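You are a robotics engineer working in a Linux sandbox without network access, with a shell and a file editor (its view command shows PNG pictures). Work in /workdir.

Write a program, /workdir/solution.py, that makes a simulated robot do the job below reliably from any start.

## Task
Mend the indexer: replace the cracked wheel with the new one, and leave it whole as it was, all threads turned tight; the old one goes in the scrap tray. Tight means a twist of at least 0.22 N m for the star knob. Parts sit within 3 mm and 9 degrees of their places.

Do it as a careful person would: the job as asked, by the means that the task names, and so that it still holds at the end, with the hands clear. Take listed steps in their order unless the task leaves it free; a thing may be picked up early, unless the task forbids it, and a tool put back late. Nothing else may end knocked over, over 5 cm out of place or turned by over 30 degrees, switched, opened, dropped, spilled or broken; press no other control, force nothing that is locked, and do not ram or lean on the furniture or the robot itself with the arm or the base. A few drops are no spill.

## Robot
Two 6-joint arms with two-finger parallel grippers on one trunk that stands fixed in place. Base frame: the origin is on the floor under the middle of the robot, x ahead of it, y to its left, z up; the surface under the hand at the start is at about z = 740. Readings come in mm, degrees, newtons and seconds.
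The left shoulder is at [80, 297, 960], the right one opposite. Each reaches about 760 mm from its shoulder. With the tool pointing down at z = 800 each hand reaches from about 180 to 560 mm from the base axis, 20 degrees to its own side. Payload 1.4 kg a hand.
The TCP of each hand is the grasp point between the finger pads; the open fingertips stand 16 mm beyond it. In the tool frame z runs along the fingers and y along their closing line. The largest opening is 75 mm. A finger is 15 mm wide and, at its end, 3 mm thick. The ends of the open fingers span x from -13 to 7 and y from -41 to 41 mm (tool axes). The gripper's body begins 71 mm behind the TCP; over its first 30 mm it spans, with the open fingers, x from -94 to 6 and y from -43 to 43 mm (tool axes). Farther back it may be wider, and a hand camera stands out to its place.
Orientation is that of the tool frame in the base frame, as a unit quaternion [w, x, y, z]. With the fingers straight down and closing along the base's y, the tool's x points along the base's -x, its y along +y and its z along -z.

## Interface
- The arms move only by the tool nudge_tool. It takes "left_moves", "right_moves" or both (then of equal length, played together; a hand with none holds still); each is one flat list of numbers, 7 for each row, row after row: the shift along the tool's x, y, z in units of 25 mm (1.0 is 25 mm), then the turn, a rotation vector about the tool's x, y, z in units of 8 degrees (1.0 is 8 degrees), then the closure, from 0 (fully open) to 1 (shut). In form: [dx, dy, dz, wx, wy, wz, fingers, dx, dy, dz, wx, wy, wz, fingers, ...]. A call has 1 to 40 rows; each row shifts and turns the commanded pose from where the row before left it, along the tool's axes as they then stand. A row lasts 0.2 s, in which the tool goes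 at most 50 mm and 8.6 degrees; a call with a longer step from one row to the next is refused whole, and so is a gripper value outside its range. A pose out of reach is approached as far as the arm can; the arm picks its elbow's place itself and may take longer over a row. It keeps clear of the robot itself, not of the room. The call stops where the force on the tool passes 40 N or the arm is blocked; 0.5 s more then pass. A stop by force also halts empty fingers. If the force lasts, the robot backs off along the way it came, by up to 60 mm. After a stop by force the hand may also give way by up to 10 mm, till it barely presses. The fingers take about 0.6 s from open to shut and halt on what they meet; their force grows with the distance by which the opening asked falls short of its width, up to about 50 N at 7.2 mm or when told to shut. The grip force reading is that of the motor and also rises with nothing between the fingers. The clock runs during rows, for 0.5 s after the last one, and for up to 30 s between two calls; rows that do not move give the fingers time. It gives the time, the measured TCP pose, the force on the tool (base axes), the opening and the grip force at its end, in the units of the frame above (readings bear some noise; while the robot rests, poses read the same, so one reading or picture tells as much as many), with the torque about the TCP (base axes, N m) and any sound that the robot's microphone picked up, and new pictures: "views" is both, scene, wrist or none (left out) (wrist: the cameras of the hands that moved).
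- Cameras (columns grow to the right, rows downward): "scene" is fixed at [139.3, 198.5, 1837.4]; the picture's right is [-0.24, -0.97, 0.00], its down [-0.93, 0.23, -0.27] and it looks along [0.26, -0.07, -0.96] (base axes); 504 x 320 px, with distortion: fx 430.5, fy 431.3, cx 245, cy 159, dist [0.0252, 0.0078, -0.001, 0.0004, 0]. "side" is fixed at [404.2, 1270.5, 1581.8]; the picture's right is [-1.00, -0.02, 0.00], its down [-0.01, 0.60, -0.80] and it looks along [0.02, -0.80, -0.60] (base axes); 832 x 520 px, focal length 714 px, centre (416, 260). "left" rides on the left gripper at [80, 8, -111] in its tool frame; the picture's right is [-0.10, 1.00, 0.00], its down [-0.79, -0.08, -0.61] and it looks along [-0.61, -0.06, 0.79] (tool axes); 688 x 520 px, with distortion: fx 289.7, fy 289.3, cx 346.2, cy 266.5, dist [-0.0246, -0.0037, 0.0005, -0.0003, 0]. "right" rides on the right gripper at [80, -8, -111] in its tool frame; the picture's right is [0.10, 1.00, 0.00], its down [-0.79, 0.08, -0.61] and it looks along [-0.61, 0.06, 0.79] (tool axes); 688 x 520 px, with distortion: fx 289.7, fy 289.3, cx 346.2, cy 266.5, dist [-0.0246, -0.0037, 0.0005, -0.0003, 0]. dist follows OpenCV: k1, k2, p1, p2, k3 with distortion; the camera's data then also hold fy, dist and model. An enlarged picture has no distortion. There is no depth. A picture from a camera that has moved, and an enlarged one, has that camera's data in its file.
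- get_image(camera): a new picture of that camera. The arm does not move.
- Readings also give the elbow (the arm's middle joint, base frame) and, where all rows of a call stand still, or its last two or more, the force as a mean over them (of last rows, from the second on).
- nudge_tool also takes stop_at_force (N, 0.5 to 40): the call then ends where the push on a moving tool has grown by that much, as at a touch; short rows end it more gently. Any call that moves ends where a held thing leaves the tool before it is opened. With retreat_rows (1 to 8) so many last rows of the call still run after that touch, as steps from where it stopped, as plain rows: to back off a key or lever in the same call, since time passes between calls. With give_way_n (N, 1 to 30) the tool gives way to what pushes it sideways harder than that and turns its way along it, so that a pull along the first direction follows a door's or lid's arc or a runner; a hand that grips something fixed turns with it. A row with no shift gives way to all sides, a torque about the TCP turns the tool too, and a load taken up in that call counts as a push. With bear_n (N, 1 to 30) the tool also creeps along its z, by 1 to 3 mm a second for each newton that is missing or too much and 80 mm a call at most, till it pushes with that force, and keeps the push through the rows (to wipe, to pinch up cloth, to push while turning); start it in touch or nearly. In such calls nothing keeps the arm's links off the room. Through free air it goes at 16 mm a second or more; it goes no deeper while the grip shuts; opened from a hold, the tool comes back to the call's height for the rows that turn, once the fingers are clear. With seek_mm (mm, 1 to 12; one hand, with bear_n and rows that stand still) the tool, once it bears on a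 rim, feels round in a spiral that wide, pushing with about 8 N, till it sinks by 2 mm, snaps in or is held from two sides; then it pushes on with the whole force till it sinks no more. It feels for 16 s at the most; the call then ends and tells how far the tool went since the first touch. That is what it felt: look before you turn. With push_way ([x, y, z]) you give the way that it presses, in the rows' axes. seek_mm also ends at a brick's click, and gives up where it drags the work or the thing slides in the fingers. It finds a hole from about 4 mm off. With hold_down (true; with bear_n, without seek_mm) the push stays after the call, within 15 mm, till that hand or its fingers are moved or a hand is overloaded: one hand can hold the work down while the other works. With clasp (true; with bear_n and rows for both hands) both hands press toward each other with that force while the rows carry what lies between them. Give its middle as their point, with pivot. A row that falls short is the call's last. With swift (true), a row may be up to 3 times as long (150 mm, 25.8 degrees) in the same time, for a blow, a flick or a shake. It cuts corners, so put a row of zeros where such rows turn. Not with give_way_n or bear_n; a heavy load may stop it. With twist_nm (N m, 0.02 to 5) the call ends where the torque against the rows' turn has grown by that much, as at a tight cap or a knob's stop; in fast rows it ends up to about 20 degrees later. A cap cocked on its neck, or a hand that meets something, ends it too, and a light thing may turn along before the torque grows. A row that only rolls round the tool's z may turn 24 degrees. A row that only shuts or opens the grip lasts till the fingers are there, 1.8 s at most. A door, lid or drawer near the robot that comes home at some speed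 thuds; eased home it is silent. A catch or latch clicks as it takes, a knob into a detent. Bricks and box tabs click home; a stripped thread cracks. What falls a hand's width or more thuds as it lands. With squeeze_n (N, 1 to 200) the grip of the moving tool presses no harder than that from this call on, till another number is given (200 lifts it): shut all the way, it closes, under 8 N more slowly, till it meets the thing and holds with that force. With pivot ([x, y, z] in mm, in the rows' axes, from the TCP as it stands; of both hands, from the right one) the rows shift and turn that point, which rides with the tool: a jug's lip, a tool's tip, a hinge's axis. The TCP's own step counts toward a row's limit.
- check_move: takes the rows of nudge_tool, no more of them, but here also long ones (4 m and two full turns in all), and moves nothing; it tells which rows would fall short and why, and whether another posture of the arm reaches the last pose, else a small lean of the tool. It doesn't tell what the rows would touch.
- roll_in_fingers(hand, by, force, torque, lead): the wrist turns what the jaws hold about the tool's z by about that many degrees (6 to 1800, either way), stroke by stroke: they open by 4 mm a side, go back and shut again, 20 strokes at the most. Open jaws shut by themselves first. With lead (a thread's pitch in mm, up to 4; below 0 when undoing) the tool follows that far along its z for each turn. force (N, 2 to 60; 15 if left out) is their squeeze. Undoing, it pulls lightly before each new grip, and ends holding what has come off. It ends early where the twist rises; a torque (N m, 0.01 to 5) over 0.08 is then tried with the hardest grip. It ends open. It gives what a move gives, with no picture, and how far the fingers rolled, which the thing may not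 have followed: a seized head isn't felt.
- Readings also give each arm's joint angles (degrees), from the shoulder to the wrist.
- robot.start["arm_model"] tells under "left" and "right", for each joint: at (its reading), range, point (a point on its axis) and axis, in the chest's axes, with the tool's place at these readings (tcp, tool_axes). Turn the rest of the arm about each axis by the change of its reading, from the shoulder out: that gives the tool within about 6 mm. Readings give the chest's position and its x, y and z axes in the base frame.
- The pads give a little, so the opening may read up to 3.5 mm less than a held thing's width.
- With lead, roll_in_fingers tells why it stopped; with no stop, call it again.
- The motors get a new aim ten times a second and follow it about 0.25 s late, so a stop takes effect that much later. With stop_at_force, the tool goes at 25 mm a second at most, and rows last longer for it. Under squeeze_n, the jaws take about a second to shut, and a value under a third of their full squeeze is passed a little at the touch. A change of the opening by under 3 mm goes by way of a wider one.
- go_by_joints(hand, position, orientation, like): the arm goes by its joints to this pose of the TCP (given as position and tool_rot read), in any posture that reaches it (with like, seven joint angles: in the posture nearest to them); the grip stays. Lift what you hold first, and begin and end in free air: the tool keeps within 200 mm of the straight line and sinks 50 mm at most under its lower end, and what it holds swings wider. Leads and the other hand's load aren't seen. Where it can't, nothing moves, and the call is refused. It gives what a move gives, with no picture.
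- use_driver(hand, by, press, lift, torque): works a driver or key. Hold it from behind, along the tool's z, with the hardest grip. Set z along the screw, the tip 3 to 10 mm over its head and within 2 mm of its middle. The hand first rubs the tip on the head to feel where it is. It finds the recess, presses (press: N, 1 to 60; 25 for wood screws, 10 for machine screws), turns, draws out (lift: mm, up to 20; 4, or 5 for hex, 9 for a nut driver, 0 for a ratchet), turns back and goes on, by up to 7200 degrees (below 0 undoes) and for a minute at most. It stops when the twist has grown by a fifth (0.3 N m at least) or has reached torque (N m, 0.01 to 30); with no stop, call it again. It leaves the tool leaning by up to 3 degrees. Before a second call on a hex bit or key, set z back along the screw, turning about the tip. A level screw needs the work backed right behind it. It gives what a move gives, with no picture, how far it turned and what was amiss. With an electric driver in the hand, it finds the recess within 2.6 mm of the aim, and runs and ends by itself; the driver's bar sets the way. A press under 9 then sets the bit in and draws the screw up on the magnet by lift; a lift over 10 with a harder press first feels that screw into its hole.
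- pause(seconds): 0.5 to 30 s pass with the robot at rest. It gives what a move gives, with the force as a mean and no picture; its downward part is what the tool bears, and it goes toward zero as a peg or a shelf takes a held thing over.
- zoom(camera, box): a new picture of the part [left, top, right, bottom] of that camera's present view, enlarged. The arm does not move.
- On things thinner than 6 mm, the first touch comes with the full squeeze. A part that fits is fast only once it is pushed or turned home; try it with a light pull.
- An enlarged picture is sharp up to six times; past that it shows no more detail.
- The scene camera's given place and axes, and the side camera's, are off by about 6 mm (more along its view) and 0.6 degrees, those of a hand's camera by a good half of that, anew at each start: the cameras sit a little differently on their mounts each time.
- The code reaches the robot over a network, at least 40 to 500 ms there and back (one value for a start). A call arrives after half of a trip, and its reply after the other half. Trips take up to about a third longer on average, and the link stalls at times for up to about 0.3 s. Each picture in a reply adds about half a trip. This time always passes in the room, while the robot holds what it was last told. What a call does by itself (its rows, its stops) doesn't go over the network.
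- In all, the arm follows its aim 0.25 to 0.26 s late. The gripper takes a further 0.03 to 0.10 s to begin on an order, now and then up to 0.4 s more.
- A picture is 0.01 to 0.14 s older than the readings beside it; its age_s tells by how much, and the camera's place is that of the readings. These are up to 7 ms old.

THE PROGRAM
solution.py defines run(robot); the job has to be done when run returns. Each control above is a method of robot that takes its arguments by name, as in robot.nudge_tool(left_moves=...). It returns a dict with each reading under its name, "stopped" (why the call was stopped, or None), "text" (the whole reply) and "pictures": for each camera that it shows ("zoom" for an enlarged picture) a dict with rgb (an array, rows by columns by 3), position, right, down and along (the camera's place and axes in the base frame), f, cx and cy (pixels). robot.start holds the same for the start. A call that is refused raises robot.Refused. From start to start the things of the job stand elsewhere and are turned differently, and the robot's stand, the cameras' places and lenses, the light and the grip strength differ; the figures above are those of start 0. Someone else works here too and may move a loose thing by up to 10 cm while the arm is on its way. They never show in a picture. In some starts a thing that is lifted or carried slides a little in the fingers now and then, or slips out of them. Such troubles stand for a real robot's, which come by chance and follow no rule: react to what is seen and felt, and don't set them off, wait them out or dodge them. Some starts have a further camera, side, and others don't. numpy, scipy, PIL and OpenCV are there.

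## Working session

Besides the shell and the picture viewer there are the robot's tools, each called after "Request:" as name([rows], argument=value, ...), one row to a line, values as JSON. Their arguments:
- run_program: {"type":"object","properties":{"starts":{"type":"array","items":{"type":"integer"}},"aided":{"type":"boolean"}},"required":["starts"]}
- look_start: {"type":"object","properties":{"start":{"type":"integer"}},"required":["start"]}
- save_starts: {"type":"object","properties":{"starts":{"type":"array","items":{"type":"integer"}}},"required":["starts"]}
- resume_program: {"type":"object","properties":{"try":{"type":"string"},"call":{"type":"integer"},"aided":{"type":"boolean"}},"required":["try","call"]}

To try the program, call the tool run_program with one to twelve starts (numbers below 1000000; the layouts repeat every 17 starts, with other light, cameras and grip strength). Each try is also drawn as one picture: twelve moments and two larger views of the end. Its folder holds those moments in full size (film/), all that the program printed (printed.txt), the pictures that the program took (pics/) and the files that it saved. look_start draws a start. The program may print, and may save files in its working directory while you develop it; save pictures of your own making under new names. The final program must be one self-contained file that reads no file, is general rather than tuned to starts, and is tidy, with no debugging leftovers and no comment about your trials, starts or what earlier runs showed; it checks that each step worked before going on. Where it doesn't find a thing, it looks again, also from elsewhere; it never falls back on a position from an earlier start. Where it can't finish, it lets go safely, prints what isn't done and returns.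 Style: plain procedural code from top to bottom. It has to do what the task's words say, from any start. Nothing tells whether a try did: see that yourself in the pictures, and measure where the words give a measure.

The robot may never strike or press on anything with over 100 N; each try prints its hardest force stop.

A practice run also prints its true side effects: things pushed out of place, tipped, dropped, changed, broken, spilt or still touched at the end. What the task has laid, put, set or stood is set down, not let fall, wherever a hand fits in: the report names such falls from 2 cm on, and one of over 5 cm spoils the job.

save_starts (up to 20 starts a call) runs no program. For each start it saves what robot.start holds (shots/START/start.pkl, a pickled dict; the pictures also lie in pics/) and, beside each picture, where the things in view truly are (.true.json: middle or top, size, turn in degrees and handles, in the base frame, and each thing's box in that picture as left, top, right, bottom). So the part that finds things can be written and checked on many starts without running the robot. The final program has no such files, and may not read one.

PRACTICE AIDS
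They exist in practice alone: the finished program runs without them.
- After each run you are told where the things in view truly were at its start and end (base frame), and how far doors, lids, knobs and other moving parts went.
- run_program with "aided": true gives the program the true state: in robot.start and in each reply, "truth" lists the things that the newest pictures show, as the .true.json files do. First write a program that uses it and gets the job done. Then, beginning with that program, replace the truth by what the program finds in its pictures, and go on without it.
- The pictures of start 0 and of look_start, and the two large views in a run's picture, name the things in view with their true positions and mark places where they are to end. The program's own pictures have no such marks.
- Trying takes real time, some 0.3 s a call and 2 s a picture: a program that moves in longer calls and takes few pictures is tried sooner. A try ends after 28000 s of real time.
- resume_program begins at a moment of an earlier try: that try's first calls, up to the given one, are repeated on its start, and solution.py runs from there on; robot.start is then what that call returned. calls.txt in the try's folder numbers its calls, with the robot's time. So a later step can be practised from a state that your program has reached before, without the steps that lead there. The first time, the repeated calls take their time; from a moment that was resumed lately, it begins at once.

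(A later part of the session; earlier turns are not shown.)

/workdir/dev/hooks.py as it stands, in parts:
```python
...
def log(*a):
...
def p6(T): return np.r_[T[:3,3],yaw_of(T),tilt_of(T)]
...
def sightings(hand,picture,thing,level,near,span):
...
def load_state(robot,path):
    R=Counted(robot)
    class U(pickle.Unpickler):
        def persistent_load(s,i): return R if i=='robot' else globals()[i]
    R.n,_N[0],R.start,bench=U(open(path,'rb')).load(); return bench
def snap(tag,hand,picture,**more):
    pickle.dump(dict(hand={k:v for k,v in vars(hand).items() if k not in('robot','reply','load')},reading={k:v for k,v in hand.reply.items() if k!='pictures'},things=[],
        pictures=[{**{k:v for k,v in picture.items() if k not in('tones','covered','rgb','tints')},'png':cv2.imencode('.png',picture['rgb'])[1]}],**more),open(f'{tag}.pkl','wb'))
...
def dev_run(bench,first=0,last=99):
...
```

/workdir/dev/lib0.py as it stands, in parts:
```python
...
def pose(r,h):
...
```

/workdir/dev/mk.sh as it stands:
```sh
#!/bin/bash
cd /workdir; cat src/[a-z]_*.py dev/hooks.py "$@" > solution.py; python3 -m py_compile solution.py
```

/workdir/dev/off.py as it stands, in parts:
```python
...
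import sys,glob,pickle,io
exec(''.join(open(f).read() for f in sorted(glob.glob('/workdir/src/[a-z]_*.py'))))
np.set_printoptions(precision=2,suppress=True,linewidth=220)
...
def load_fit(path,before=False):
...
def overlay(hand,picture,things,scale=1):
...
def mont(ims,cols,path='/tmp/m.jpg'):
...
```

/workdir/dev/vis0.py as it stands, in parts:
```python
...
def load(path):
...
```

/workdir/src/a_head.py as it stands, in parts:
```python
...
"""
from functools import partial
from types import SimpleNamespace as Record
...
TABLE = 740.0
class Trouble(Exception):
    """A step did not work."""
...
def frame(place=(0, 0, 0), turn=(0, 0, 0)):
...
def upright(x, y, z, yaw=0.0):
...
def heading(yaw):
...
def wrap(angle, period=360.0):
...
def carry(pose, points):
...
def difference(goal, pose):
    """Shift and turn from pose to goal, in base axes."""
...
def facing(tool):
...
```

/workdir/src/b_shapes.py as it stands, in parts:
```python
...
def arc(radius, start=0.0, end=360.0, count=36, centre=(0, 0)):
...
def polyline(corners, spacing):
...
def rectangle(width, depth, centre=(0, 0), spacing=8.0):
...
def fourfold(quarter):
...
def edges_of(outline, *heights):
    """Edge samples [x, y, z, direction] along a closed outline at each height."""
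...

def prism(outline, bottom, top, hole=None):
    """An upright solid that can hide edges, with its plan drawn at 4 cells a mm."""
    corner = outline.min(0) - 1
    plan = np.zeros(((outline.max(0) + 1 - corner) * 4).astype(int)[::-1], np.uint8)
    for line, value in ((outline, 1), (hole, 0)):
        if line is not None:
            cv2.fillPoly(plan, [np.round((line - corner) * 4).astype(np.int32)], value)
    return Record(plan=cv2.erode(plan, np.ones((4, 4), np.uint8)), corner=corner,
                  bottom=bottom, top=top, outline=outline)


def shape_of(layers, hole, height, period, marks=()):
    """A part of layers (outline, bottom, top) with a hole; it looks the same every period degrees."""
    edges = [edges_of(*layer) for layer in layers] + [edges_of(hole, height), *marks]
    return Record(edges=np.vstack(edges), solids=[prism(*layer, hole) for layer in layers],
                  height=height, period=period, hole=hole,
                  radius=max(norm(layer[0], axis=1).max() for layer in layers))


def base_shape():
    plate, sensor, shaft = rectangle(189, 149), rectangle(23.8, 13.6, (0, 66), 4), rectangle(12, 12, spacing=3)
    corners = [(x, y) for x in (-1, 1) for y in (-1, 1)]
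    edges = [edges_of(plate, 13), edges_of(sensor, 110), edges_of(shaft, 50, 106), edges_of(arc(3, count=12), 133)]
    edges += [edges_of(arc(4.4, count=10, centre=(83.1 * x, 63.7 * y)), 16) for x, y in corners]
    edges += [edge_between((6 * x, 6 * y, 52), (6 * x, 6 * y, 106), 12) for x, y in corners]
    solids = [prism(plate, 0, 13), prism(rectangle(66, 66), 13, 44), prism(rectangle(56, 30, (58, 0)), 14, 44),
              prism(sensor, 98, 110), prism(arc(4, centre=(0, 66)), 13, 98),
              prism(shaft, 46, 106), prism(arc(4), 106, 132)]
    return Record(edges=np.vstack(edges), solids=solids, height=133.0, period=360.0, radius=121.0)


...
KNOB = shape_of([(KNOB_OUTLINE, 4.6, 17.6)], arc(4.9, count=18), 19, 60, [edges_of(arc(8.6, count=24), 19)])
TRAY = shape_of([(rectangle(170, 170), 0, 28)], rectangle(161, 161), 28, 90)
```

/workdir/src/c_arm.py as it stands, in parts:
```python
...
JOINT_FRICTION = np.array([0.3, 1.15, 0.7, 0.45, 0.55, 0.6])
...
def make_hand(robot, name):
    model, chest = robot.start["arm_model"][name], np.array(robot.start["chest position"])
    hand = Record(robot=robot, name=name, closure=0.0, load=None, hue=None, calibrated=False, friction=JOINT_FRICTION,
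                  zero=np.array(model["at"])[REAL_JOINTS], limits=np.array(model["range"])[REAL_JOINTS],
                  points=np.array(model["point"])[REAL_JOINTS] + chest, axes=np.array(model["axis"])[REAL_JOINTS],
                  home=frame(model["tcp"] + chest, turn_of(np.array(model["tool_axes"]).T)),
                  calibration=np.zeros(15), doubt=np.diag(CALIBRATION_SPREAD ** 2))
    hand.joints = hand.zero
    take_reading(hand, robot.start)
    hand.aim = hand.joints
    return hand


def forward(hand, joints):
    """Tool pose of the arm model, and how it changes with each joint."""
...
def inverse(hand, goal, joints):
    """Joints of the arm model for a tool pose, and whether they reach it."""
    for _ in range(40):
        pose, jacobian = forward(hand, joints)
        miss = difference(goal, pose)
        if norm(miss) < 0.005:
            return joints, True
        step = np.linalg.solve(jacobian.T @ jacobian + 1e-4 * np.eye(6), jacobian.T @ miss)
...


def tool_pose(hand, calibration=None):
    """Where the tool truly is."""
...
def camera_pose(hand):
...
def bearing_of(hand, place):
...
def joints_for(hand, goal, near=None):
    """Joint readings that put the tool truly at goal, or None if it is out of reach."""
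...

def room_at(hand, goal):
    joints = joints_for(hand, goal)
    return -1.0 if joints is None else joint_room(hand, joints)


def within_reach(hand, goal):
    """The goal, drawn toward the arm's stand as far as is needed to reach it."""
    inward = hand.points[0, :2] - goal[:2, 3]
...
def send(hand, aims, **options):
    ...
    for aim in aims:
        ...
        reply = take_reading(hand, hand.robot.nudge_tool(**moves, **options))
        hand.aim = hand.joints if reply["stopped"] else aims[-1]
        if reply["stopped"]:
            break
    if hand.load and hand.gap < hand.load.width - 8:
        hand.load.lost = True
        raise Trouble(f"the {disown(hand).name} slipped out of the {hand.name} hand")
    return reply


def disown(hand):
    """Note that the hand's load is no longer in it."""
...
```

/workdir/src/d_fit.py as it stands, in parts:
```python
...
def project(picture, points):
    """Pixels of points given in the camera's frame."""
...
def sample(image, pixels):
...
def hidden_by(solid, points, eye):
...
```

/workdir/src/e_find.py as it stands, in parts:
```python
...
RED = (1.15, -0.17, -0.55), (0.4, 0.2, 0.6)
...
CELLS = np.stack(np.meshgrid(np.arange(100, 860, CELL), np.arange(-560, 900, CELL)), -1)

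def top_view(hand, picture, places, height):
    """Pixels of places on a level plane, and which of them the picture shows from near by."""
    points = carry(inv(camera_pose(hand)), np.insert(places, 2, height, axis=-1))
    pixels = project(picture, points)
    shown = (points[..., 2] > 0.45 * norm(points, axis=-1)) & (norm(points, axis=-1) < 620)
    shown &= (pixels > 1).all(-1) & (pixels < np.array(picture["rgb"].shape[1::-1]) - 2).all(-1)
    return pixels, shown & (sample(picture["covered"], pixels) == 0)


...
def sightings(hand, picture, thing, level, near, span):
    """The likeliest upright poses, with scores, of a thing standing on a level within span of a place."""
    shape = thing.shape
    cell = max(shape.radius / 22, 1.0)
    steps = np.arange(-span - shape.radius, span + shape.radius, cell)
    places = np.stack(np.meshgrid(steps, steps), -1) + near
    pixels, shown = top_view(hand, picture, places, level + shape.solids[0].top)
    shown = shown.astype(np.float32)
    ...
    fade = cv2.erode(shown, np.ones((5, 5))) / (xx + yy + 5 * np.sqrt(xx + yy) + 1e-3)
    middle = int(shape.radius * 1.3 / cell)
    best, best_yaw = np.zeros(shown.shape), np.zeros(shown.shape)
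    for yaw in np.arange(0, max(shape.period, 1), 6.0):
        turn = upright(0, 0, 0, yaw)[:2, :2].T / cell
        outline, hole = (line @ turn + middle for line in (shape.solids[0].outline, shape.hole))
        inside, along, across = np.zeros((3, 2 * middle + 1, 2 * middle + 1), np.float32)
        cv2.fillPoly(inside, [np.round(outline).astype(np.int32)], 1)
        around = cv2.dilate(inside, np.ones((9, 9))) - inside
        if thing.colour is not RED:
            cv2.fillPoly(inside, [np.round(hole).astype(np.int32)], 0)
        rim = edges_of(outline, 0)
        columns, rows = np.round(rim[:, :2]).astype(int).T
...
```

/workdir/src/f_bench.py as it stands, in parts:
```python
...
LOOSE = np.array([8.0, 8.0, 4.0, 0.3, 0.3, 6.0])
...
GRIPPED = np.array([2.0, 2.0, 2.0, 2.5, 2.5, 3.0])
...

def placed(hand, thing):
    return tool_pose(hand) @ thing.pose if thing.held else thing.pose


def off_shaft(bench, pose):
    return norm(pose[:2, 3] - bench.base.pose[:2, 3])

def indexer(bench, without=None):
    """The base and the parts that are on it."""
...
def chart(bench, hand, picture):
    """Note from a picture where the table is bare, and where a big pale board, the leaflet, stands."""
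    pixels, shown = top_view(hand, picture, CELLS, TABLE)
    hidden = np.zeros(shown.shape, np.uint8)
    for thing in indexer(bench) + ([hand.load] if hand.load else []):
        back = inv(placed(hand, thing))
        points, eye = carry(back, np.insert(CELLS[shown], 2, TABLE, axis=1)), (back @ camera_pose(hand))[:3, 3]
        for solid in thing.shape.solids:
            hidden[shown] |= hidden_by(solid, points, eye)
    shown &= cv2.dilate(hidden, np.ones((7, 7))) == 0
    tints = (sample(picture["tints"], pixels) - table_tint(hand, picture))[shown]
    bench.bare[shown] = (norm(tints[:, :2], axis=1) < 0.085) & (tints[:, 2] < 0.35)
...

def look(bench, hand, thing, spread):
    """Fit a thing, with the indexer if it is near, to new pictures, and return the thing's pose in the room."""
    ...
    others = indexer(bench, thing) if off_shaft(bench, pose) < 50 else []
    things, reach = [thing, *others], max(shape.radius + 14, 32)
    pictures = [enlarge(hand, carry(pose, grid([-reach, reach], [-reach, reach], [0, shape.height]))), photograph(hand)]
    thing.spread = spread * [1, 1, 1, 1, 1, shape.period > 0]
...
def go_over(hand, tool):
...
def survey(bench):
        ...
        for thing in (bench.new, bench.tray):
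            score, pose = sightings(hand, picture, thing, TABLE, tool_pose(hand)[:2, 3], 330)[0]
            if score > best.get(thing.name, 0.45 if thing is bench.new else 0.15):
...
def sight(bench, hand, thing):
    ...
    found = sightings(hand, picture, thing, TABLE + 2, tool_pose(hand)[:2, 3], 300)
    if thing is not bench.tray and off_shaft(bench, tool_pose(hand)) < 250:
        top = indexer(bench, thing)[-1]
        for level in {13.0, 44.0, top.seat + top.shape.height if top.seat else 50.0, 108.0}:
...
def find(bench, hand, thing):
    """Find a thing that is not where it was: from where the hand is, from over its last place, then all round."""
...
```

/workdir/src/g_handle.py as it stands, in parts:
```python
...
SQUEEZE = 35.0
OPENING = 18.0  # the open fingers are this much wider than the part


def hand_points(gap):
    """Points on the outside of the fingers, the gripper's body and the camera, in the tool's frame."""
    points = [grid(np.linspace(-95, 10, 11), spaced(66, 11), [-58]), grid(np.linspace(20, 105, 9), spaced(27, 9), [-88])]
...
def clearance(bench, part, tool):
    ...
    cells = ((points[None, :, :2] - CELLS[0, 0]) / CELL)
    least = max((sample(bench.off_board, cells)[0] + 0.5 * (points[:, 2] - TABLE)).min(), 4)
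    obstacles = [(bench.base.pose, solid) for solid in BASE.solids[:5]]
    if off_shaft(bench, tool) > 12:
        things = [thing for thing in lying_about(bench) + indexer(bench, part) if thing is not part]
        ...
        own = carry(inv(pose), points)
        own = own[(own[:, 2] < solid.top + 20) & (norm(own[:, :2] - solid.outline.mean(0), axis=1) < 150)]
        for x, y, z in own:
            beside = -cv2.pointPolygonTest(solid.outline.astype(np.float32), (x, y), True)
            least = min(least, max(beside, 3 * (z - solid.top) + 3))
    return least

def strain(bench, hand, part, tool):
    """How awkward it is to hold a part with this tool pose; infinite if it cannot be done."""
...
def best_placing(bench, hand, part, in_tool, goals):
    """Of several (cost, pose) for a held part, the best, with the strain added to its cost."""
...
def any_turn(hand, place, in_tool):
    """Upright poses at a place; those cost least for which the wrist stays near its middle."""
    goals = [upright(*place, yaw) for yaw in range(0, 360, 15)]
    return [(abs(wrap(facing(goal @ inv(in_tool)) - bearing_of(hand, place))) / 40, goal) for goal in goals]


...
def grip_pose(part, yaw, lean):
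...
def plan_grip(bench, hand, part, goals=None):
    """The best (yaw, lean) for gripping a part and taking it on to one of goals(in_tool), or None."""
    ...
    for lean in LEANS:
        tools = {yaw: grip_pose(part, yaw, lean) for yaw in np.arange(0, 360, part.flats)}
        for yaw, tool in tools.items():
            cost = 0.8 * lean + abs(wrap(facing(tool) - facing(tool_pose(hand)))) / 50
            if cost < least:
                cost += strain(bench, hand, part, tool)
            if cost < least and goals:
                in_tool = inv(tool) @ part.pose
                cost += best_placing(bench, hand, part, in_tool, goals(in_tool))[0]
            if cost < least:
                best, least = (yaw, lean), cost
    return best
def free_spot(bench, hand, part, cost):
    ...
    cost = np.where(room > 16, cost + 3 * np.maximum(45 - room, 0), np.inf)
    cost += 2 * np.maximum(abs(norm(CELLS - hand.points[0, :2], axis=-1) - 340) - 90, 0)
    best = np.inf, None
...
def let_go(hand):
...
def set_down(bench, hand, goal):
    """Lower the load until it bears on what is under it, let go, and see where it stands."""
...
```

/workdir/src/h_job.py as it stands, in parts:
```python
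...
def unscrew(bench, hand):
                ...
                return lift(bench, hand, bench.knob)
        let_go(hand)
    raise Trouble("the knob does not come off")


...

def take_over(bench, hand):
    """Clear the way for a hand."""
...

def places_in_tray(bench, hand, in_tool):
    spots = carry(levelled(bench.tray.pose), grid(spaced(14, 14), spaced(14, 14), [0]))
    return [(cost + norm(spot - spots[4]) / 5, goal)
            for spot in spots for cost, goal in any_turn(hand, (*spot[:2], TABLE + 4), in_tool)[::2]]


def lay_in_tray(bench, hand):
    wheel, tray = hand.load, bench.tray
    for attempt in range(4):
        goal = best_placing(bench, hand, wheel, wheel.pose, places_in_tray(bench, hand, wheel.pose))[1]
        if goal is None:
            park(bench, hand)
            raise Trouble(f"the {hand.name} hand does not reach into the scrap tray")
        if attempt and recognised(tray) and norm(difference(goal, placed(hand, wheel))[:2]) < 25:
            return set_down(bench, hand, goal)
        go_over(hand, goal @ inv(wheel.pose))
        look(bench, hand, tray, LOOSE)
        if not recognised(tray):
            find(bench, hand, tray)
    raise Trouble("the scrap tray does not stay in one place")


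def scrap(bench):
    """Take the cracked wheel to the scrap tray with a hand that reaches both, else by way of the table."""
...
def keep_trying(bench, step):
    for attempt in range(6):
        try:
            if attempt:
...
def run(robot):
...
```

```bash
cd /workdir && python3 - <<'E'
def sub(p,*pairs):
    p='/workdir/'+p; s=open(p).read()
    for a,b in pairs:
        assert s.count(a)==1,(p,a,s.count(a)); s=s.replace(a,b)
    open(p,'w').write(s)
open('/workdir/dev/ed.py','w').write('''def sub(p,*pairs):
    p='/workdir/'+p; s=open(p).read()
    for a,b in pairs:
        assert s.count(a)==1,(p,a,s.count(a)); s=s.replace(a,b)
    open(p,'w').write(s)
def redo(p,start,end,text):
    p='/workdir/'+p; s=open(p).read(); a=s.index(start); b=s.index(end,a+1) if end else len(s)
    open(p,'w').write(s[:a]+text+s[b:])
''')
exec(open('/workdir/dev/ed.py').read())
redo('src/b_shapes.py','def prism(','def base_shape','''def prism(outline, bottom, top, hole=None):
    """An upright solid with its plan, to tell what it hides, and a map of distances from it; 4 cells a mm."""
    corner = outline.min(0) - 25
    plan = np.zeros(((outline.max(0) + 25 - corner) * 4).astype(int)[::-1], np.uint8)
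    cv2.fillPoly(plan, [np.round((outline - corner) * 4).astype(np.int32)], 1)
    beside = cv2.distanceTransform(1 - plan, cv2.DIST_L2, 3) / 4
    if hole is not None:
        cv2.fillPoly(plan, [np.round((hole - corner) * 4).astype(np.int32)], 0)
    return Record(plan=cv2.erode(plan, np.ones((4, 4), np.uint8)), beside=beside, corner=corner,
                  bottom=bottom, top=top, outline=outline)


def shape_of(layers, hole, height, period, marks=()):
    """A part of layers (outline, bottom, top), maybe with a hole; it looks the same every period degrees."""
    edges = [edges_of(*layer) for layer in layers] + [edges_of(hole, height)] * (hole is not None) + list(marks)
    return Record(edges=np.vstack(edges), solids=[prism(*layer, hole) for layer in layers], height=height,
                  period=period, radius=max(norm(layer[0], axis=1).max() for layer in layers))


''')
sub('src/b_shapes.py',('''    edges = [edges_of(*layer) for layer in layers] + [edges_of(hole, height)] * (hole is not None) + list(marks)
''','''    edges = [edges_of(*layer) for layer in layers] + list(marks) + ([] if hole is None else [edges_of(hole, height)])
'''),
('''TRAY = shape_of([(rectangle(170, 170), 0, 28)], rectangle(161, 161), 28, 90)''',
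'''TRAY = shape_of([(fourfold(np.vstack([polyline([(84.5, -76), (84.5, 76)], 8), arc(8.5, 0, 90, 2, (76, 76))])), 1, 27)],
                None, 28, 90)'''))
sub('src/c_arm.py',
("hue=None, calibrated=False, friction=JOINT_FRICTION,\n","hue=None, calibrated=False, refused=[],\n                  friction=JOINT_FRICTION,\n"),
("    for _ in range(40):\n        pose, jacobian","    for _ in range(16):\n        pose, jacobian"),
('''def room_at(hand, goal):
    joints = joints_for(hand, goal)
''','''def room_at(hand, goal):
    """The joints' room at goal; below zero if it is out of reach or near a pose that the robot has refused."""
    near = [difference(goal, pose) for pose in hand.refused]
    if norm(goal[:2, 3] - hand.points[0, :2]) > 640 or any(norm(d[:3]) < 30 and norm(d[3:]) < 22 for d in near):
        return -1.0
    joints = joints_for(hand, goal)
'''),
('''        hand.aim = hand.joints if reply["stopped"] else aims[-1]
        if reply["stopped"]:
            break
''','''        refused = "out of reach" in reply["text"]
        hand.aim = hand.joints if reply["stopped"] or refused else aims[-1]
        if reply["stopped"] or refused:
            break
'''),
('''slipped out of the {hand.name} hand")
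''','''slipped out of the {hand.name} hand")
    if refused and norm(difference(pose, forward(hand, hand.joints)[0])) > 15:
        hand.refused.append(tool_pose(hand) @ inv(forward(hand, hand.joints)[0]) @ pose)
        raise Trouble(f"the {hand.name} hand falls short of {pose[:3, 3].round()}")
'''))
sub('src/e_find.py',
('''    points = carry(inv(camera_pose(hand)), np.insert(places, 2, height, axis=-1))
    pixels = project(picture, points)
''','''    spots = np.insert(places, 2, height, axis=-1)
    points = carry(inv(camera_pose(hand)), spots)
    pixels = project(picture, points)
'''),
('''    return pixels, shown & (sample(picture["covered"], pixels) == 0)
''','''    shown &= sample(picture["covered"], pixels) == 0
    for thing in [*screens, *([hand.load] if hand.load else [])]:
        back, hidden = inv(placed(hand, thing)), np.zeros(shown.shape, np.uint8)
        for solid in thing.shape.solids:
            hidden[shown] |= hidden_by(solid, carry(back, spots[shown]), (back @ camera_pose(hand))[:3, 3])
        shown &= cv2.dilate(hidden, np.ones((7, 7))) == 0
    return pixels, shown
'''),
('''def top_view(hand, picture, places, height):
    """Pixels of places on a level plane, and which of them the picture shows from near by."""''',
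'''def placed(hand, thing):
    return tool_pose(hand) @ thing.pose if thing.held else thing.pose


def top_view(hand, picture, places, height, screens=()):
    """Pixels of places on a level plane, and which of them show from near by, past the load and other screens."""'''),
('''        turn = upright(0, 0, 0, yaw)[:2, :2].T / cell
        outline, hole = (line @ turn + middle for line in (shape.solids[0].outline, shape.hole))
''','''        turn = upright(0, 0, 0, yaw)[:2, :2].T
        outline = solid.outline @ turn / cell + middle
'''),
('''        if thing.colour is not RED:
            cv2.fillPoly(inside, [np.round(hole).astype(np.int32)], 0)
''','''        inside *= sample(solid.plan, (offsets @ turn.T - solid.corner) * 4)
'''),
('''    shape = thing.shape
    cell =''','''    shape, solid = thing.shape, thing.shape.solids[0]
    cell ='''),
("level + shape.solids[0].top)","level + solid.top)"),
('''    middle = int(shape.radius * 1.3 / cell)
''','''    middle = int(shape.radius * 1.3 / cell)
    offsets = cell * (np.stack(np.meshgrid(*[np.arange(2 * middle + 1)] * 2), -1) - middle)
'''))
sub('src/f_bench.py',
('''def placed(hand, thing):
    return tool_pose(hand) @ thing.pose if thing.held else thing.pose


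''',''),
('''    pixels, shown = top_view(hand, picture, CELLS, TABLE)
    hidden = np.zeros(shown.shape, np.uint8)
    for thing in indexer(bench) + ([hand.load] if hand.load else []):
        back = inv(placed(hand, thing))
        points, eye = carry(back, np.insert(CELLS[shown], 2, TABLE, axis=1)), (back @ camera_pose(hand))[:3, 3]
        for solid in thing.shape.solids:
            hidden[shown] |= hidden_by(solid, points, eye)
    shown &= cv2.dilate(hidden, np.ones((7, 7))) == 0
''','''    pixels, shown = top_view(hand, picture, CELLS, TABLE, indexer(bench))
'''),
('''    things, reach = [thing, *others], max(shape.radius + 14, 32)
''','''    things = [thing, *others, *([hand.load] if hand.load and not thing.held else [])]
    reach = max(shape.radius + 14, 32)
'''))
sub('src/g_handle.py',
('''        own = own[(own[:, 2] < solid.top + 20) & (norm(own[:, :2] - solid.outline.mean(0), axis=1) < 150)]
        for x, y, z in own:
            beside = -cv2.pointPolygonTest(solid.outline.astype(np.float32), (x, y), True)
            least = min(least, max(beside, 3 * (z - solid.top) + 3))
''','''        beside = sample(solid.beside, (own[None, :, :2] - solid.corner) * 4)[0]
        least = min(least, np.maximum(beside, 3 * (own[:, 2] - solid.top) + 3).min())
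'''),
('''    least = max((sample(bench.off_board, cells)[0] + 0.5 * (points[:, 2] - TABLE)).min(), 4)
''','''    least = max((sample(bench.off_board, cells)[0] + 0.5 * (points[:, 2] - TABLE)).min(), 4)
    least = min(least, max(20 + (points[:, 0].min() - ROBOT_FRONT) / 6, 4))
'''),
('''OPENING = 18.0''','''ROBOT_FRONT = 175.0  # a hand that is low down stays ahead of this
OPENING = 18.0'''),
('''def hand_points(gap):''','''@cache
def hand_points(gap):'''),
('''    cost += 2 * np.maximum(abs(''','''    cost += 6 * np.maximum(ROBOT_FRONT + 95 - CELLS[..., 0], 0)
    cost += 2 * np.maximum(abs('''),
('''            break
    let_go(hand)
''','''            break
    if placed(hand, part)[2, 3] > goal[2, 3] + 8:
        raise Trouble(f"the {part.name} does not come down to its place")
    let_go(hand)
'''))
sub('src/a_head.py',("import partial","import cache, partial"))
sub('src/h_job.py',("    for attempt in range(6):\n        try:","    for attempt in range(TRIES):\n        try:"),
("def take_over(","TRIES = 6\n\n\ndef take_over("))
sub('dev/hooks.py',("_TR={}; ","TRIES=2; _TR={}; "),
("    R.n,_N[0],R.start,bench=U(open(path,'rb')).load(); return bench","    R.n,_N[0],R.start,bench=U(open(path,'rb')).load()\n    for h in (bench.left,bench.right): vars(h).setdefault('refused',[])\n    return bench"))
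E
cat > /tmp/t3.py <<'E'
exec(open('/workdir/dev/off.py').read())
import time
st=pickle.load(open('/workdir/shots/0/start.pkl','rb'))
class U(pickle.Unpickler):
    def persistent_load(s,i): return Record(start=st) if i=='robot' else globals()[i]
ims=[]
for n in (58,59,65,69,73):
    _,_,_,bench=U(open('runs/013_start0/state6.pkl','rb')).load()
    h,p,t=load_fit(f'runs/013_start0/fit{n:03d}.pkl',True); h.refused=[]
    w=bench.cracked; 
    if n==58: inh=t[0]['pose']; continue
    w.pose=inh; w.held=True; w.spread=GRIPPED; h.load=w; bench.stack=[]
    photograph=lambda h:p[1]; enlarge=lambda h,q:p[0]
    t0=time.time(); s=sightings(h,p[1],bench.tray,742,tool_pose(h)[:2,3],300)[0]; bench.tray.pose=s[1]
    print(s[0],p6(s[1]),time.time()-t0); look(bench,h,bench.tray,LOOSE); print(p6(bench.tray.pose),bench.tray.match,bench.tray.seen)
    ims.append(overlay(h,p[1],[bench.tray,w]))
mont(ims,2)
for d in ('013_start0','013_start13'):
    _,_,_,bench=U(open(f'runs/{d}/state6.pkl','rb')).load()
    for h in (bench.left,bench.right):
        h.refused=[]; t0=time.time(); print(plan_grip(bench,h,bench.cracked,partial(places_in_tray,bench,h)),time.time()-t0)
E
python3 /tmp/t3.py
```

```text
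0.9099912047386169 [451.91 -88.12 742.     6.     0.  ] 0.4649844169616699
[452.5  -85.55 740.43   2.63   0.04] 0.9304347826086956 107
0.9958800077438354 [452.64 -87.59 742.     6.     0.  ] 0.4413950443267822
[454.83 -83.51 739.78   1.32   0.09] 0.5988372093023255 103
1.0992847681045532 [455.78 -79.16 742.     0.     0.  ] 0.454817533493042
[452.32 -84.05 740.7    1.68   0.04] 0.5523255813953488 95
1.5027707815170288 [444.7  -81.09 742.     0.     0.  ] 0.524632453918457
[450.4  -82.68 738.61   1.9    0.08] 0.696 174
(np.float64(90.0), 0) 2.71246337890625
None 1.4150795936584473
None 62.81466460227966
(np.float64(270.0), 0) 0.33216261863708496
```

```bash
cd /workdir && python3 - <<'E'
exec(open('/workdir/dev/ed.py').read())
sub('src/b_shapes.py',('''TRAY = shape_of([(fourfold(np.vstack([polyline([(84.5, -76), (84.5, 76)], 8), arc(8.5, 0, 90, 2, (76, 76))])), 1, 27)],
                None, 28, 90)''','TRAY = shape_of([(rectangle(170, 170), 0, 28)], None, 28, 90)'))
sub('src/f_bench.py',('''    if thing is not bench.tray and off_shaft(bench, tool_pose(hand)) < 250:
''','''    if thing is bench.tray:
        thing.pose = found[0][1] if found[0][0] > 0.55 else last
        return thing.pose is not last
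    if off_shaft(bench, tool_pose(hand)) < 250:
'''))
sub('src/g_handle.py',('''    return [(abs(wrap(facing(goal @ inv(in_tool)) - bearing_of(hand, place))) / 40, goal) for goal in goals]
''','''    rolls = [abs(wrap(facing(goal @ inv(in_tool)) - bearing_of(hand, place))) for goal in goals]
    return [(roll / 40, goal) for roll, goal in zip(rolls, goals) if roll < 112]
'''),
('''        tools = {yaw: grip_pose(part, yaw, lean) for yaw in np.arange(0, 360, part.flats)}
        for yaw, tool in tools.items():
''','''        hopeless = set()
        for yaw in np.arange(0, 360, part.flats):
            tool = grip_pose(part, yaw, lean)
'''),
('''            if cost < least:
                cost += strain(bench, hand, part, tool)
''','''            cost += strain(bench, hand, part, tool) if cost < least and yaw % 90 not in hopeless else np.inf
'''),
('''goals(in_tool))[0]
''','''goals(in_tool))[0]
                hopeless |= {yaw % 90} if cost == np.inf else set()
'''))
redo('src/h_job.py','def places_in_tray','def scrap(','''def places_in_tray(bench, hand, in_tool):
    """Poses for the cracked wheel in the middle of the scrap tray, or a little nearer to the hand's stand."""
    middle = bench.tray.pose[:2, 3]
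    return [(cost + nearer / 5, goal) for nearer in (0, 16)
            for cost, goal in any_turn(hand, (*middle - nearer * heading(bearing_of(hand, middle)), TABLE + 4), in_tool)]


def lay_in_tray(bench, hand):
    wheel, tray = hand.load, bench.tray
    for attempt in range(5):
        goal = best_placing(bench, hand, wheel, wheel.pose, places_in_tray(bench, hand, wheel.pose))[1]
        if goal is None:
            raise Trouble(f"the {hand.name} hand does not reach into the scrap tray")
        aimed = tray.pose
        go_over(hand, goal @ inv(wheel.pose))
        find(bench, hand, tray)
        if norm(difference(tray.pose, aimed)[:2]) < 12 and norm(difference(goal, placed(hand, wheel))[:2]) < 70:
            return set_down(bench, hand, frame(tray.pose[:3, 3] - aimed[:3, 3]) @ goal)
    raise Trouble("the scrap tray does not stay in one place")


''')
sub('src/f_bench.py',("score, pose = sightings(hand, picture, thing, TABLE, tool_pose","score, pose = sightings(hand, picture, thing, TABLE + 2, tool_pose"))
E
cat > dev/resume.sh <<'E'
#!/bin/bash
# resume.sh run k [last] [extra files]
cd /workdir
echo "def run(robot): dev_run(load_state(robot,'/workdir/runs/$1/state$2.pkl'),$2,${3:-99})" > /tmp/res.py
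dev/mk.sh /tmp/res.py "${@:4}"; grep "STATE $2 " runs/$1/log.txt
E
chmod +x dev/resume.sh; dev/resume.sh 013_start0 6 12
```

```text
STATE 6 call 276
```

Request:
resume_program(try="013_start0", call=276, aided=true)

```text
start 0: the program ran to its end; ended at 985 s after 380 calls; force stops 0; side effects: none; picture: runs/016_start0/film.png
truly, at the start (base frame, mm): indexer base middle [424.0, 162.0, 806.0], turned -104.0 degrees; new wheel middle [401.0, 530.0, 753.0], turned -135.0 degrees; pocket wheel middle [424.0, 162.0, 830.0], turned -104.0 degrees; timing cam middle [424.0, 162.0, 845.0], turned -104.0 degrees; clamp washer middle [424.0, 162.0, 854.0], turned -104.0 degrees; star knob middle [424.0, 162.0, 867.0], turned -104.0 degrees; cracked wheel middle [424.0, 162.0, 799.0], turned -104.0 degrees; scrap tray top [449.0, -80.0, 744.0], turned -88.0 degrees; scrap tray middle [449.0, -80.0, 754.0], turned -88.0 degrees; spares tray middle [426.0, 502.0, 745.0], turned -100.0 degrees
truly, at the end (base frame, mm): indexer base middle [289.0, 42.0, 822.0], turned 102.0 degrees; new wheel middle [290.0, 42.0, 815.0], turned -168.0 degrees; pocket wheel middle [284.0, 42.0, 845.0], turned 102.0 degrees; timing cam middle [281.0, 42.0, 859.0], turned 102.0 degrees; clamp washer middle [279.0, 42.0, 868.0], turned 102.0 degrees; star knob middle [284.0, 491.0, 750.0], turned 104.0 degrees; cracked wheel middle [439.0, -73.0, 753.0], turned 120.0 degrees; scrap tray top [449.0, -80.0, 744.0], turned -88.0 degrees; spares tray middle [426.0, 502.0, 745.0], turned -100.0 degrees; scrap tray middle [449.0, -80.0, 754.0], turned -88.0 degrees
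Trouble: the timing cam is not seen well in the hand
Trouble: the fingers missed the washer
Trouble: the star knob slipped out of the left hand
Trouble: the indexer is not seen where it should be
FAILED putting on the star knob
Trouble: the left hand falls short of [505. 290. 919.]
```

```bash
cd /workdir; grep -n "=====\|TROUBLE\|STATE" runs/016_start0/log.txt; python3 dev/lg.py 016_start0 14 110 | cut -c1-200
```

```text
1:STATE 6 call 276
2:===== scrapping the cracked wheel cpu 1
30:STATE 7 call 308
31:===== putting on the new wheel cpu 11
67:STATE 8 call 354
68:===== putting on the spacer cpu 17
100:STATE 9 call 394
101:===== putting on the pocket wheel cpu 25
152:STATE 10 call 458
153:===== putting on the timing cam cpu 36
172:TROUBLE the timing cam is not seen well in the hand
230:STATE 11 call 534
231:===== putting on the washer cpu 60
266:TROUBLE the fingers missed the washer
268:STATE 12 call 564
269:===== putting on the star knob cpu 69
302:TROUBLE the star knob slipped out of the left hand
325:TROUBLE the indexer is not seen where it should be
326:STATE end call 626
331:TROUBLE the left hand falls short of [505. 290. 919.]
14 c290 t=460.4 l set_gap<grasp [424.1 161.5 813. ] yaw -13 lean 0.3 F [-6.9, 1.5, 0.7] Tz -0.02 gap 33.0
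15 c291 t=463.9 l move<rise [423.8 161.9 913.6] yaw -13 lean 0.3 F [-0.5, 0.1, -3.3] Tz 0.0 gap 33.0
16  fit58 look<check_load dT -0.52 0.4 -1.16 crack:0.94/313 index:0.92/238 [424.31 162. 889.45 -102.09 0.29] in [-1.07 0.02 22.99] ERR [-0.5 0.2 0.9] -0.7 tt 0
17 c294 t=471.4 l travel<go_over [428.2 -46.1 912.9] yaw -151 lean 0.6 F [-7.5, 8.0, -2.6] Tz 0.05 gap 33.0
18  sightings scrap tray 742.0 0.86@[456. -84.] 0.10@[494. 31.] 0.10@[576. -95.]
19 c296 t=473.9 l travel<go_over [423.6 -51.2 908.3] yaw -152 lean 0.7 F [7.2, -7.9, 0.3] Tz -0.01 gap 33.0
20  sightings scrap tray 742.0 0.85@[451. -89.] 0.11@[572. -100.] 0.10@[490. 26.]
21 c298 t=477.4 l move<set_down [442.1 -76.7 787.5] yaw -151 lean 0.4 F [-5.4, 7.3, 0.4] Tz -0.01 gap 33.0
22  fit59 look<set_down dT 0. 0. 0. crack:0.95/316 [441.27 -77.09 764.55 120.2 0.06] in [-1.09 -0.02 22.93] ERR [-2.1 -4.1 2. ] -0.4 tt 0
23 c301 t=480.1 l move<set_down [440.3 -75.6 768.9] yaw -151 lean 0.3 F [2.1, -2.7, 1.5] Tz 0.05 gap 33.0
24 c302 t=481.4 l move<set_down [441.8 -76.8 768.8] yaw -151 lean 0.4 F [-2.7, 4.0, 0.9] Tz 0.02 gap 33.0
25 c303 t=482.3 l let_go<set_down [442.9 -76.4 769.9] yaw -151 lean 0.6 F [5.5, -7.0, 0.7] Tz 0.05 gap 33.0
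26 c304 t=483.5 l set_gap<let_go [442.4 -76. 769.9] yaw -151 lean 0.6 F [-2.3, 2.6, -0.6] Tz 0.02 gap 51.9
27 c305 t=485.3 l move<set_down [446.2 -78. 812.7] yaw -151 lean 1.1 F [-1.1, 2.2, -2.2] Tz 0.0 gap 51.9
28  fit60 look<set_down dT -0.64 0.54 -1.47 crack:0.89/351 [442.87 -75.97 745.79 120.13 0.12] ERR [0.5 -3. 2.3] -0.5 tt 0
29 c308 t=487.4 r travel<go_over [312.3 -391. 962.1] yaw -20 lean 0.5 F [-5.9, 1.6, -1.6] Tz -0.02 gap 74.9
30 STATE 7 call 308
31 ===== putting on the new wheel cpu 11
32 c309 t=490.4 l move<rise [425.5 -56.5 915.8] yaw -151 lean 2.0 F [6.5, -7.0, 1.3] Tz -0.04 gap 51.9
33 c311 t=501.4 l travel<go_over [402.8 536.7 917.2] yaw 102 lean 0.9 F [6.1, 4.1, 1.5] Tz -0.03 gap 51.9
34 c312 t=502.4 l set_gap<pick [402.8 536.8 917.3] yaw 102 lean 0.9 F [3.8, 4.9, 0.4] Tz -0.08 gap 51.9
35 c313 t=504.7 l move<pick [396.7 532.6 801.9] yaw 102 lean 0.6 F [1.1, -0.2, 2.0] Tz -0.02 gap 51.9
36  fit61 look<pick dT 0.3 -0.05 -0.23 new w:0.33/130 [398.36 533.01 740.29 42.24 0.01] ERR [0.6 3.5 -3.2] -3.4 tt 0
37  fit62 look<pick dT 0.04 -0.14 -0.77 new w:0.90/362 [393.89 529.37 742.77 44.93 0.21] ERR [-3.8 -0.2 -0.7] -0.7 tt 0
38 c316 t=507.4 l move<pick [392.9 529. 785.1] yaw 105 lean 0.4 F [2.5, 1.7, 0.6] Tz -0.03 gap 51.9
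39 c317 t=508.9 l move<pick [393.8 529.6 770.9] yaw 105 lean 0.1 F [-0.5, 0.4, 1.0] Tz 0.03 gap 51.9
40  fit63 look<pick dT 0.3 -0.08 0.09 new w:0.91/354 [393.88 529.38 742.68 44.83 0.73] ERR [-3.8 -0.2 -0.8] -0.8 tt 0
41 c320 t=511.0 l move<settle [392. 528.6 765.9] yaw 104 lean 0.2 F [0.7, 0.1, 2.0] Tz 0.06 gap 51.9
42 c321 t=512.1 l move<settle [392. 528. 766.1] yaw 105 lean 0.0 F [-3.3, -2.6, 1.9] Tz -0.07 gap 51.9
43 c322 t=513.3 l move<settle [392.2 528.4 765.8] yaw 105 lean 0.4 F [-4.3, -5.9, 2.2] Tz -0.12 gap 51.9
44 c323 t=514.4 l move<settle [392.8 528.3 765.6] yaw 105 lean 0.5 F [-4.6, -3.8, 2.5] Tz 0.03 gap 51.8
45 c324 t=516.0 l set_gap<grasp [395. 529.3 766. ] yaw 105 lean 0.2 F [-3.5, -3.2, 1.4] Tz -0.01 gap 32.7
46 c325 t=520.6 l move<rise [394.9 527.7 910.5] yaw 105 lean 0.2 F [-1.2, -1.1, -3.0] Tz 0.0 gap 32.7
47  fit64 look<check_load dT 0.01 0. 0. new w:0.92/302 [394.77 528.14 887.36 44.85 0.73] in [-0.58 0.03 23.11] ERR [-0.9 -1.5 -1.1] -0.8 tt 0
48 c329 t=532.0 l travel<go_over [428. 165.1 912.3] yaw -133 lean 1.4 F [5.5, -1.4, -0.6] Tz 0.04 gap 32.7
49  fit65 look<check_load dT 0.05 0.63 2.46 new w:0.95/310 index:0.82/170 [429.81 166.99 891.83 167.14 0.86] in [-0.54 -0.03 22.97] ERR [-0. 0. 0.3] -0.5 tt 1
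50 c332 t=534.8 l move<settle [425.1 163.7 896.1] yaw -134 lean 1.5 F [-0.1, 0.3, 2.1] Tz -0.03 gap 32.7
51 c333 t=535.9 l move<settle [424.4 161.8 901. ] yaw -134 lean 0.8 F [4.8, -1.4, -0.5] Tz -0.04 gap 32.7
52 c334 t=537.0 l move<settle [425.9 161.6 900.6] yaw -134 lean 0.8 F [0.3, 1.3, -1.8] Tz -0.03 gap 32.7
53  fit66 look<check_load dT 0.05 0.34 0.3 new w:0.96/314 index:0.81/161 [425.83 161.8 877.99 166.69 0.24] in [-0.51 -0.03 22.94] ERR [0. -0. 0.5] -0.9 tt 0
54 c337 t=539.4 l move<settle [423.2 163.2 900.7] yaw -134 lean 1.0 F [-0.4, 1.1, -1.8] Tz -0.03 gap 32.7
55 c338 t=540.5 l move<settle [425. 162.2 902.4] yaw -134 lean 0.8 F [-2.3, 1.7, -3.0] Tz 0.02 gap 32.7
56  fit67 look<check_load dT 0.08 0.15 0.14 new w:0.94/309 index:0.80/159 [424.84 162.28 879.57 166.64 0.03] in [-0.5 -0.02 22.95] ERR [0.1 -0.5 0.1] -1.0 tt 0
57 c341 t=544.4 l move<slide_down [427. 161.5 886.4] yaw -133 lean 0.9 F [-0.1, 0.3, 1.3] Tz 0.02 gap 32.7
58  fit68 look<check_load dT -0.07 -0.22 0.26 new w:0.95/311 index:0.72/142 [426.64 161.21 863.65 166.67 0.11] in [-0.54 -0.06 22.97] ERR [-0.1 -0.6 -0.8] -1.0 tt 0
59 c344 t=548.2 l move<slide_down [425.2 162.2 861.1] yaw -133 lean 0.8 F [1.3, 0.1, 1.0] Tz 0.03 gap 32.7
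60  fit69 look<check_load dT 0.17 -0.22 0.35 new w:0.94/304 index:0.86/175 [425.1 161.91 838.46 166.74 0.12] in [-0.55 -0.02 23.01] ERR [0.3 0.1 -0. ] -0.9 tt 0
61 c347 t=553.0 l move<slide_down [424.3 162.8 812.7] yaw -134 lean 0.7 F [-2.4, 1.8, 5.4] Tz 0.02 gap 32.7
62  fit70 look<check_load dT 0.35 -0.48 0.45 new w:0.91/251 index:0.89/233 [424.38 162.23 790.07 166.5 0.13] in [-0.6 -0.05 23.04] ERR [-0.4 0.4 -0.4] -0.1 tt 0
63 c350 t=555.2 l let_go<put_on [425. 162.3 814.4] yaw -134 lean 0.9 F [1.6, -1.3, 1.4] Tz 0.05 gap 32.7
64 c351 t=556.4 l set_gap<let_go [425.1 162.3 814.5] yaw -134 lean 0.9 F [1.3, -0.8, 0.1] Tz 0.01 gap 51.4
65 c352 t=558.0 l move<put_on [425.8 161.6 837. ] yaw -134 lean 1.0 F [-0.3, 0.7, -2.7] Tz 0.03 gap 51.4
66  fit71 look<put_on dT -0.31 0.43 -1.16 new w:0.88/313 index:0.86/259 [424.58 162.29 790.59 166.54 0.01] ERR [-0.2 0.5 1.1] -0.1 tt 0
67 STATE 8 call 354
68 ===== putting on the spacer cpu 17
69 c355 t=562.5 l move<rise [425.6 162.4 914.3] yaw -134 lean 1.3 F [-1.3, 0.1, -3.8] Tz 0.04 gap 51.4
70 c356 t=564.9 l travel<go_over [523. 295.6 916.1] yaw -105 lean 0.1 F [-8.6, 0.9, -1.8] Tz -0.06 gap 51.4
71 c357 t=566.1 l set_gap<pick [521.9 295.6 916. ] yaw -105 lean 0.5 F [-7.0, 0.5, -1.6] Tz -0.05 gap 46.5
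72 c358 t=568.5 l move<pick [523.6 294.2 797.9] yaw -105 lean 0.4 F [1.4, 0.6, 1.6] Tz -0.03 gap 46.5
73  fit72 look<pick dT -0.08 0.05 -0.29 space:0.33/52 [522.26 294.3 742.21 -179.9 0.03] ERR [1.9 1.4 2.2] 0.0 tt 0
74  fit73 look<pick dT 0.36 -0.01 0.53 space:0.78/123 [520.04 292.24 739.96 -179.9 0.04] ERR [-0.3 -0.6 -0. ] 0.0 tt 0
75 c361 t=571.5 l move<pick [520.5 292.3 777. ] yaw -105 lean 0.2 F [1.0, 0.6, 1.8] Tz -0.02 gap 46.5
76 c362 t=573.2 l move<pick [520.6 292.9 760.2] yaw -105 lean 0.2 F [0.2, 0.2, 3.0] Tz -0.06 gap 46.5
77  fit74 look<pick dT -0.34 0.45 -0.15 space:0.94/147 [520.11 292.17 740.02 -179.9 0.18] ERR [-0.2 -0.7 0. ] 0.0 tt 0
78 c365 t=575.2 l move<settle [520.7 293.1 756.1] yaw -105 lean 0.1 F [-3.3, 0.2, 2.4] Tz 0.03 gap 46.5
79 c366 t=577.3 l set_gap<grasp [520.7 292.8 755.8] yaw -105 lean 0.1 F [-4.7, 1.0, 2.0] Tz 0.06 gap 27.7
80 c367 t=582.1 l move<rise [522. 291.9 912.1] yaw -105 lean 0.5 F [-1.1, 0.6, -2.9] Tz -0.03 gap 27.7
81  fit75 look<check_load dT 0. -0. 0. space:0.95/112 [521.46 290.78 896.53 -179.91 0.7 ] in [-1.22 -0.07 15.58] ERR [1.1 -1.1 1.5] 0.0 tt 1
82 c370 t=587.9 l travel<go_over [422.7 160.8 914.6] yaw -16 lean 0.5 F [4.3, -1.5, 0.6] Tz -0.05 gap 27.7
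83  fit76 look<check_load dT 0.81 0.54 -0.66 space:0.97/114 index:0.88/245 new w:0.82/237 [422.89 159.75 898.44 -90.01 0.51] in [-1.2 -0.05 15.55] ERR [0.1 0. 0.4] 0.0 tt 0
84 c373 t=590.9 l move<settle [423.3 163.3 894.4] yaw -15 lean 0.4 F [-0.2, 0.0, 2.4] Tz 0.04 gap 27.7
85 c374 t=592.1 l move<settle [424.7 160.5 894.9] yaw -16 lean 0.8 F [1.8, -0.1, 0.4] Tz 0.02 gap 27.7
86 c375 t=593.2 l move<settle [423.6 162.7 894.3] yaw -15 lean 0.3 F [-2.1, 0.7, 0.1] Tz -0.03 gap 27.7
87  fit77 look<check_load dT 0.15 0.28 0.57 space:0.95/113 index:0.74/205 new w:0.85/243 [426.1 160.81 879.23 -89.99 0.19] in [-1.25 -0.05 15.62] ERR [1.3 -1. -0.8] 0.0 tt 0
88 c378 t=595.8 l move<settle [423.8 161.8 893.1] yaw -15 lean 0.2 F [5.8, -3.1, 0.0] Tz -0.02 gap 27.7
89  fit78 look<check_load dT -0.81 0.18 -0.5 space:0.94/111 index:0.58/163 new w:0.84/244 [424.2 161.65 876.87 -89.9 0.2 ] in [-1.28 -0.06 15.7 ] ERR [1.4 -0.2 -0.1] 0.0 tt 0
90 c381 t=599.4 l move<slide_down [423.5 161.8 880.4] yaw -15 lean 0.4 F [-0.4, -0.4, 2.9] Tz 0.02 gap 27.7
91  fit79 look<check_load dT 0.2 -0.17 0.46 space:0.88/104 index:0.73/196 new w:0.88/259 [425. 161.28 865.22 -89.96 0.15] in [-1.21 -0.06 15.63] ERR [0.2 -0.6 -0.8] 0.0 tt 0
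92 c384 t=603.5 l move<slide_down [423.6 161.6 854.2] yaw -15 lean 0.3 F [-1.0, -0.2, 1.4] Tz -0.05 gap 27.7
93  fit80 look<check_load dT -0.19 0.28 0.21 space:0.82/87 index:0.75/174 new w:0.88/245 [424.66 161.51 838.73 -89.89 0.33] in [-1.22 -0.06 15.7 ] ERR [0.9 -0.3 -0.3] 0.0 tt 0
94 c387 t=607.5 l move<slide_down [423.4 162.2 823.7] yaw -16 lean 0.5 F [0.7, -0.5, 5.8] Tz -0.01 gap 27.7
95  fit81 look<check_load dT -0.22 -0.2 0.39 space:0.78/75 index:0.80/169 new w:0.89/236 [424.22 161.79 808.58 -90.08 0.48] in [-0.99 -0.01 15.54] ERR [0.5 -0. -0.4] 0.0 tt 0
96 c390 t=609.8 l let_go<put_on [423. 162.2 825. ] yaw -16 lean 0.5 F [-1.2, 0.8, 1.3] Tz -0.02 gap 27.7
97 c391 t=610.9 l set_gap<let_go [424.4 161.5 825. ] yaw -16 lean 0.9 F [3.0, -0.4, 1.0] Tz 0.03 gap 47.2
98 c392 t=612.4 l move<put_on [424.3 161. 843.8] yaw -16 lean 0.9 F [0.4, -0.1, -2.8] Tz -0.01 gap 47.2
99  fit82 look<put_on dT 0.58 -0.86 -1.07 space:0.93/125 index:0.84/183 new w:0.88/261 [423.84 162.02 809.2 -90.08 0.57] ERR [0.1 0.2 0.2] 0.0 tt 0
100 STATE 9 call 394
101 ===== putting on the pocket wheel cpu 25
102 c395 t=616.1 l move<rise [421.9 162.4 914.5] yaw -16 lean 0.8 F [-0.4, -0.2, -3.1] Tz -0.01 gap 47.2
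103 c396 t=619.1 l travel<go_over [296.4 377. 916.7] yaw -15 lean 0.4 F [4.4, 1.5, -0.4] Tz 0.06 gap 47.2
104 c397 t=620.3 l set_gap<pick [296.7 377.5 916.6] yaw -15 lean 0.6 F [4.4, 0.5, 0.4] Tz 0.07 gap 52.4
105 c398 t=622.7 l move<pick [291.1 377.6 801.5] yaw -15 lean 0.5 F [-0.3, -0.4, 2.2] Tz -0.04 gap 52.4
106  fit83 look<pick dT 0.46 -0.14 0.24 pocke:0.95/378 [293.72 378.47 738.78 -90.31 0.15] ERR [-3.7 0. -0.7] 0.1 tt 0
107 c401 t=625.0 l move<pick [291.4 377.2 779.5] yaw -15 lean 0.3 F [-0.3, -0.3, 2.4] Tz 0.01 gap 52.4
108 c402 t=626.5 l move<pick [293.3 378. 764.7] yaw -15 lean 0.3 F [-1.0, -0.5, 2.6] Tz -0.01 gap 52.4
109  fit84 look<pick dT 0.08 0.49 -0.18 pocke:0.96/345 [293.74 378.37 739.5 -90.42 0.38] ERR [-3.6 -0.1 0. ] -0.0 tt 0
110 c405 t=628.6 l move<settle [295.3 378.2 762.4] yaw -15 lean 0.1 F [-0.5, 0.1, 3.8] Tz -0.02 gap 52.4
```

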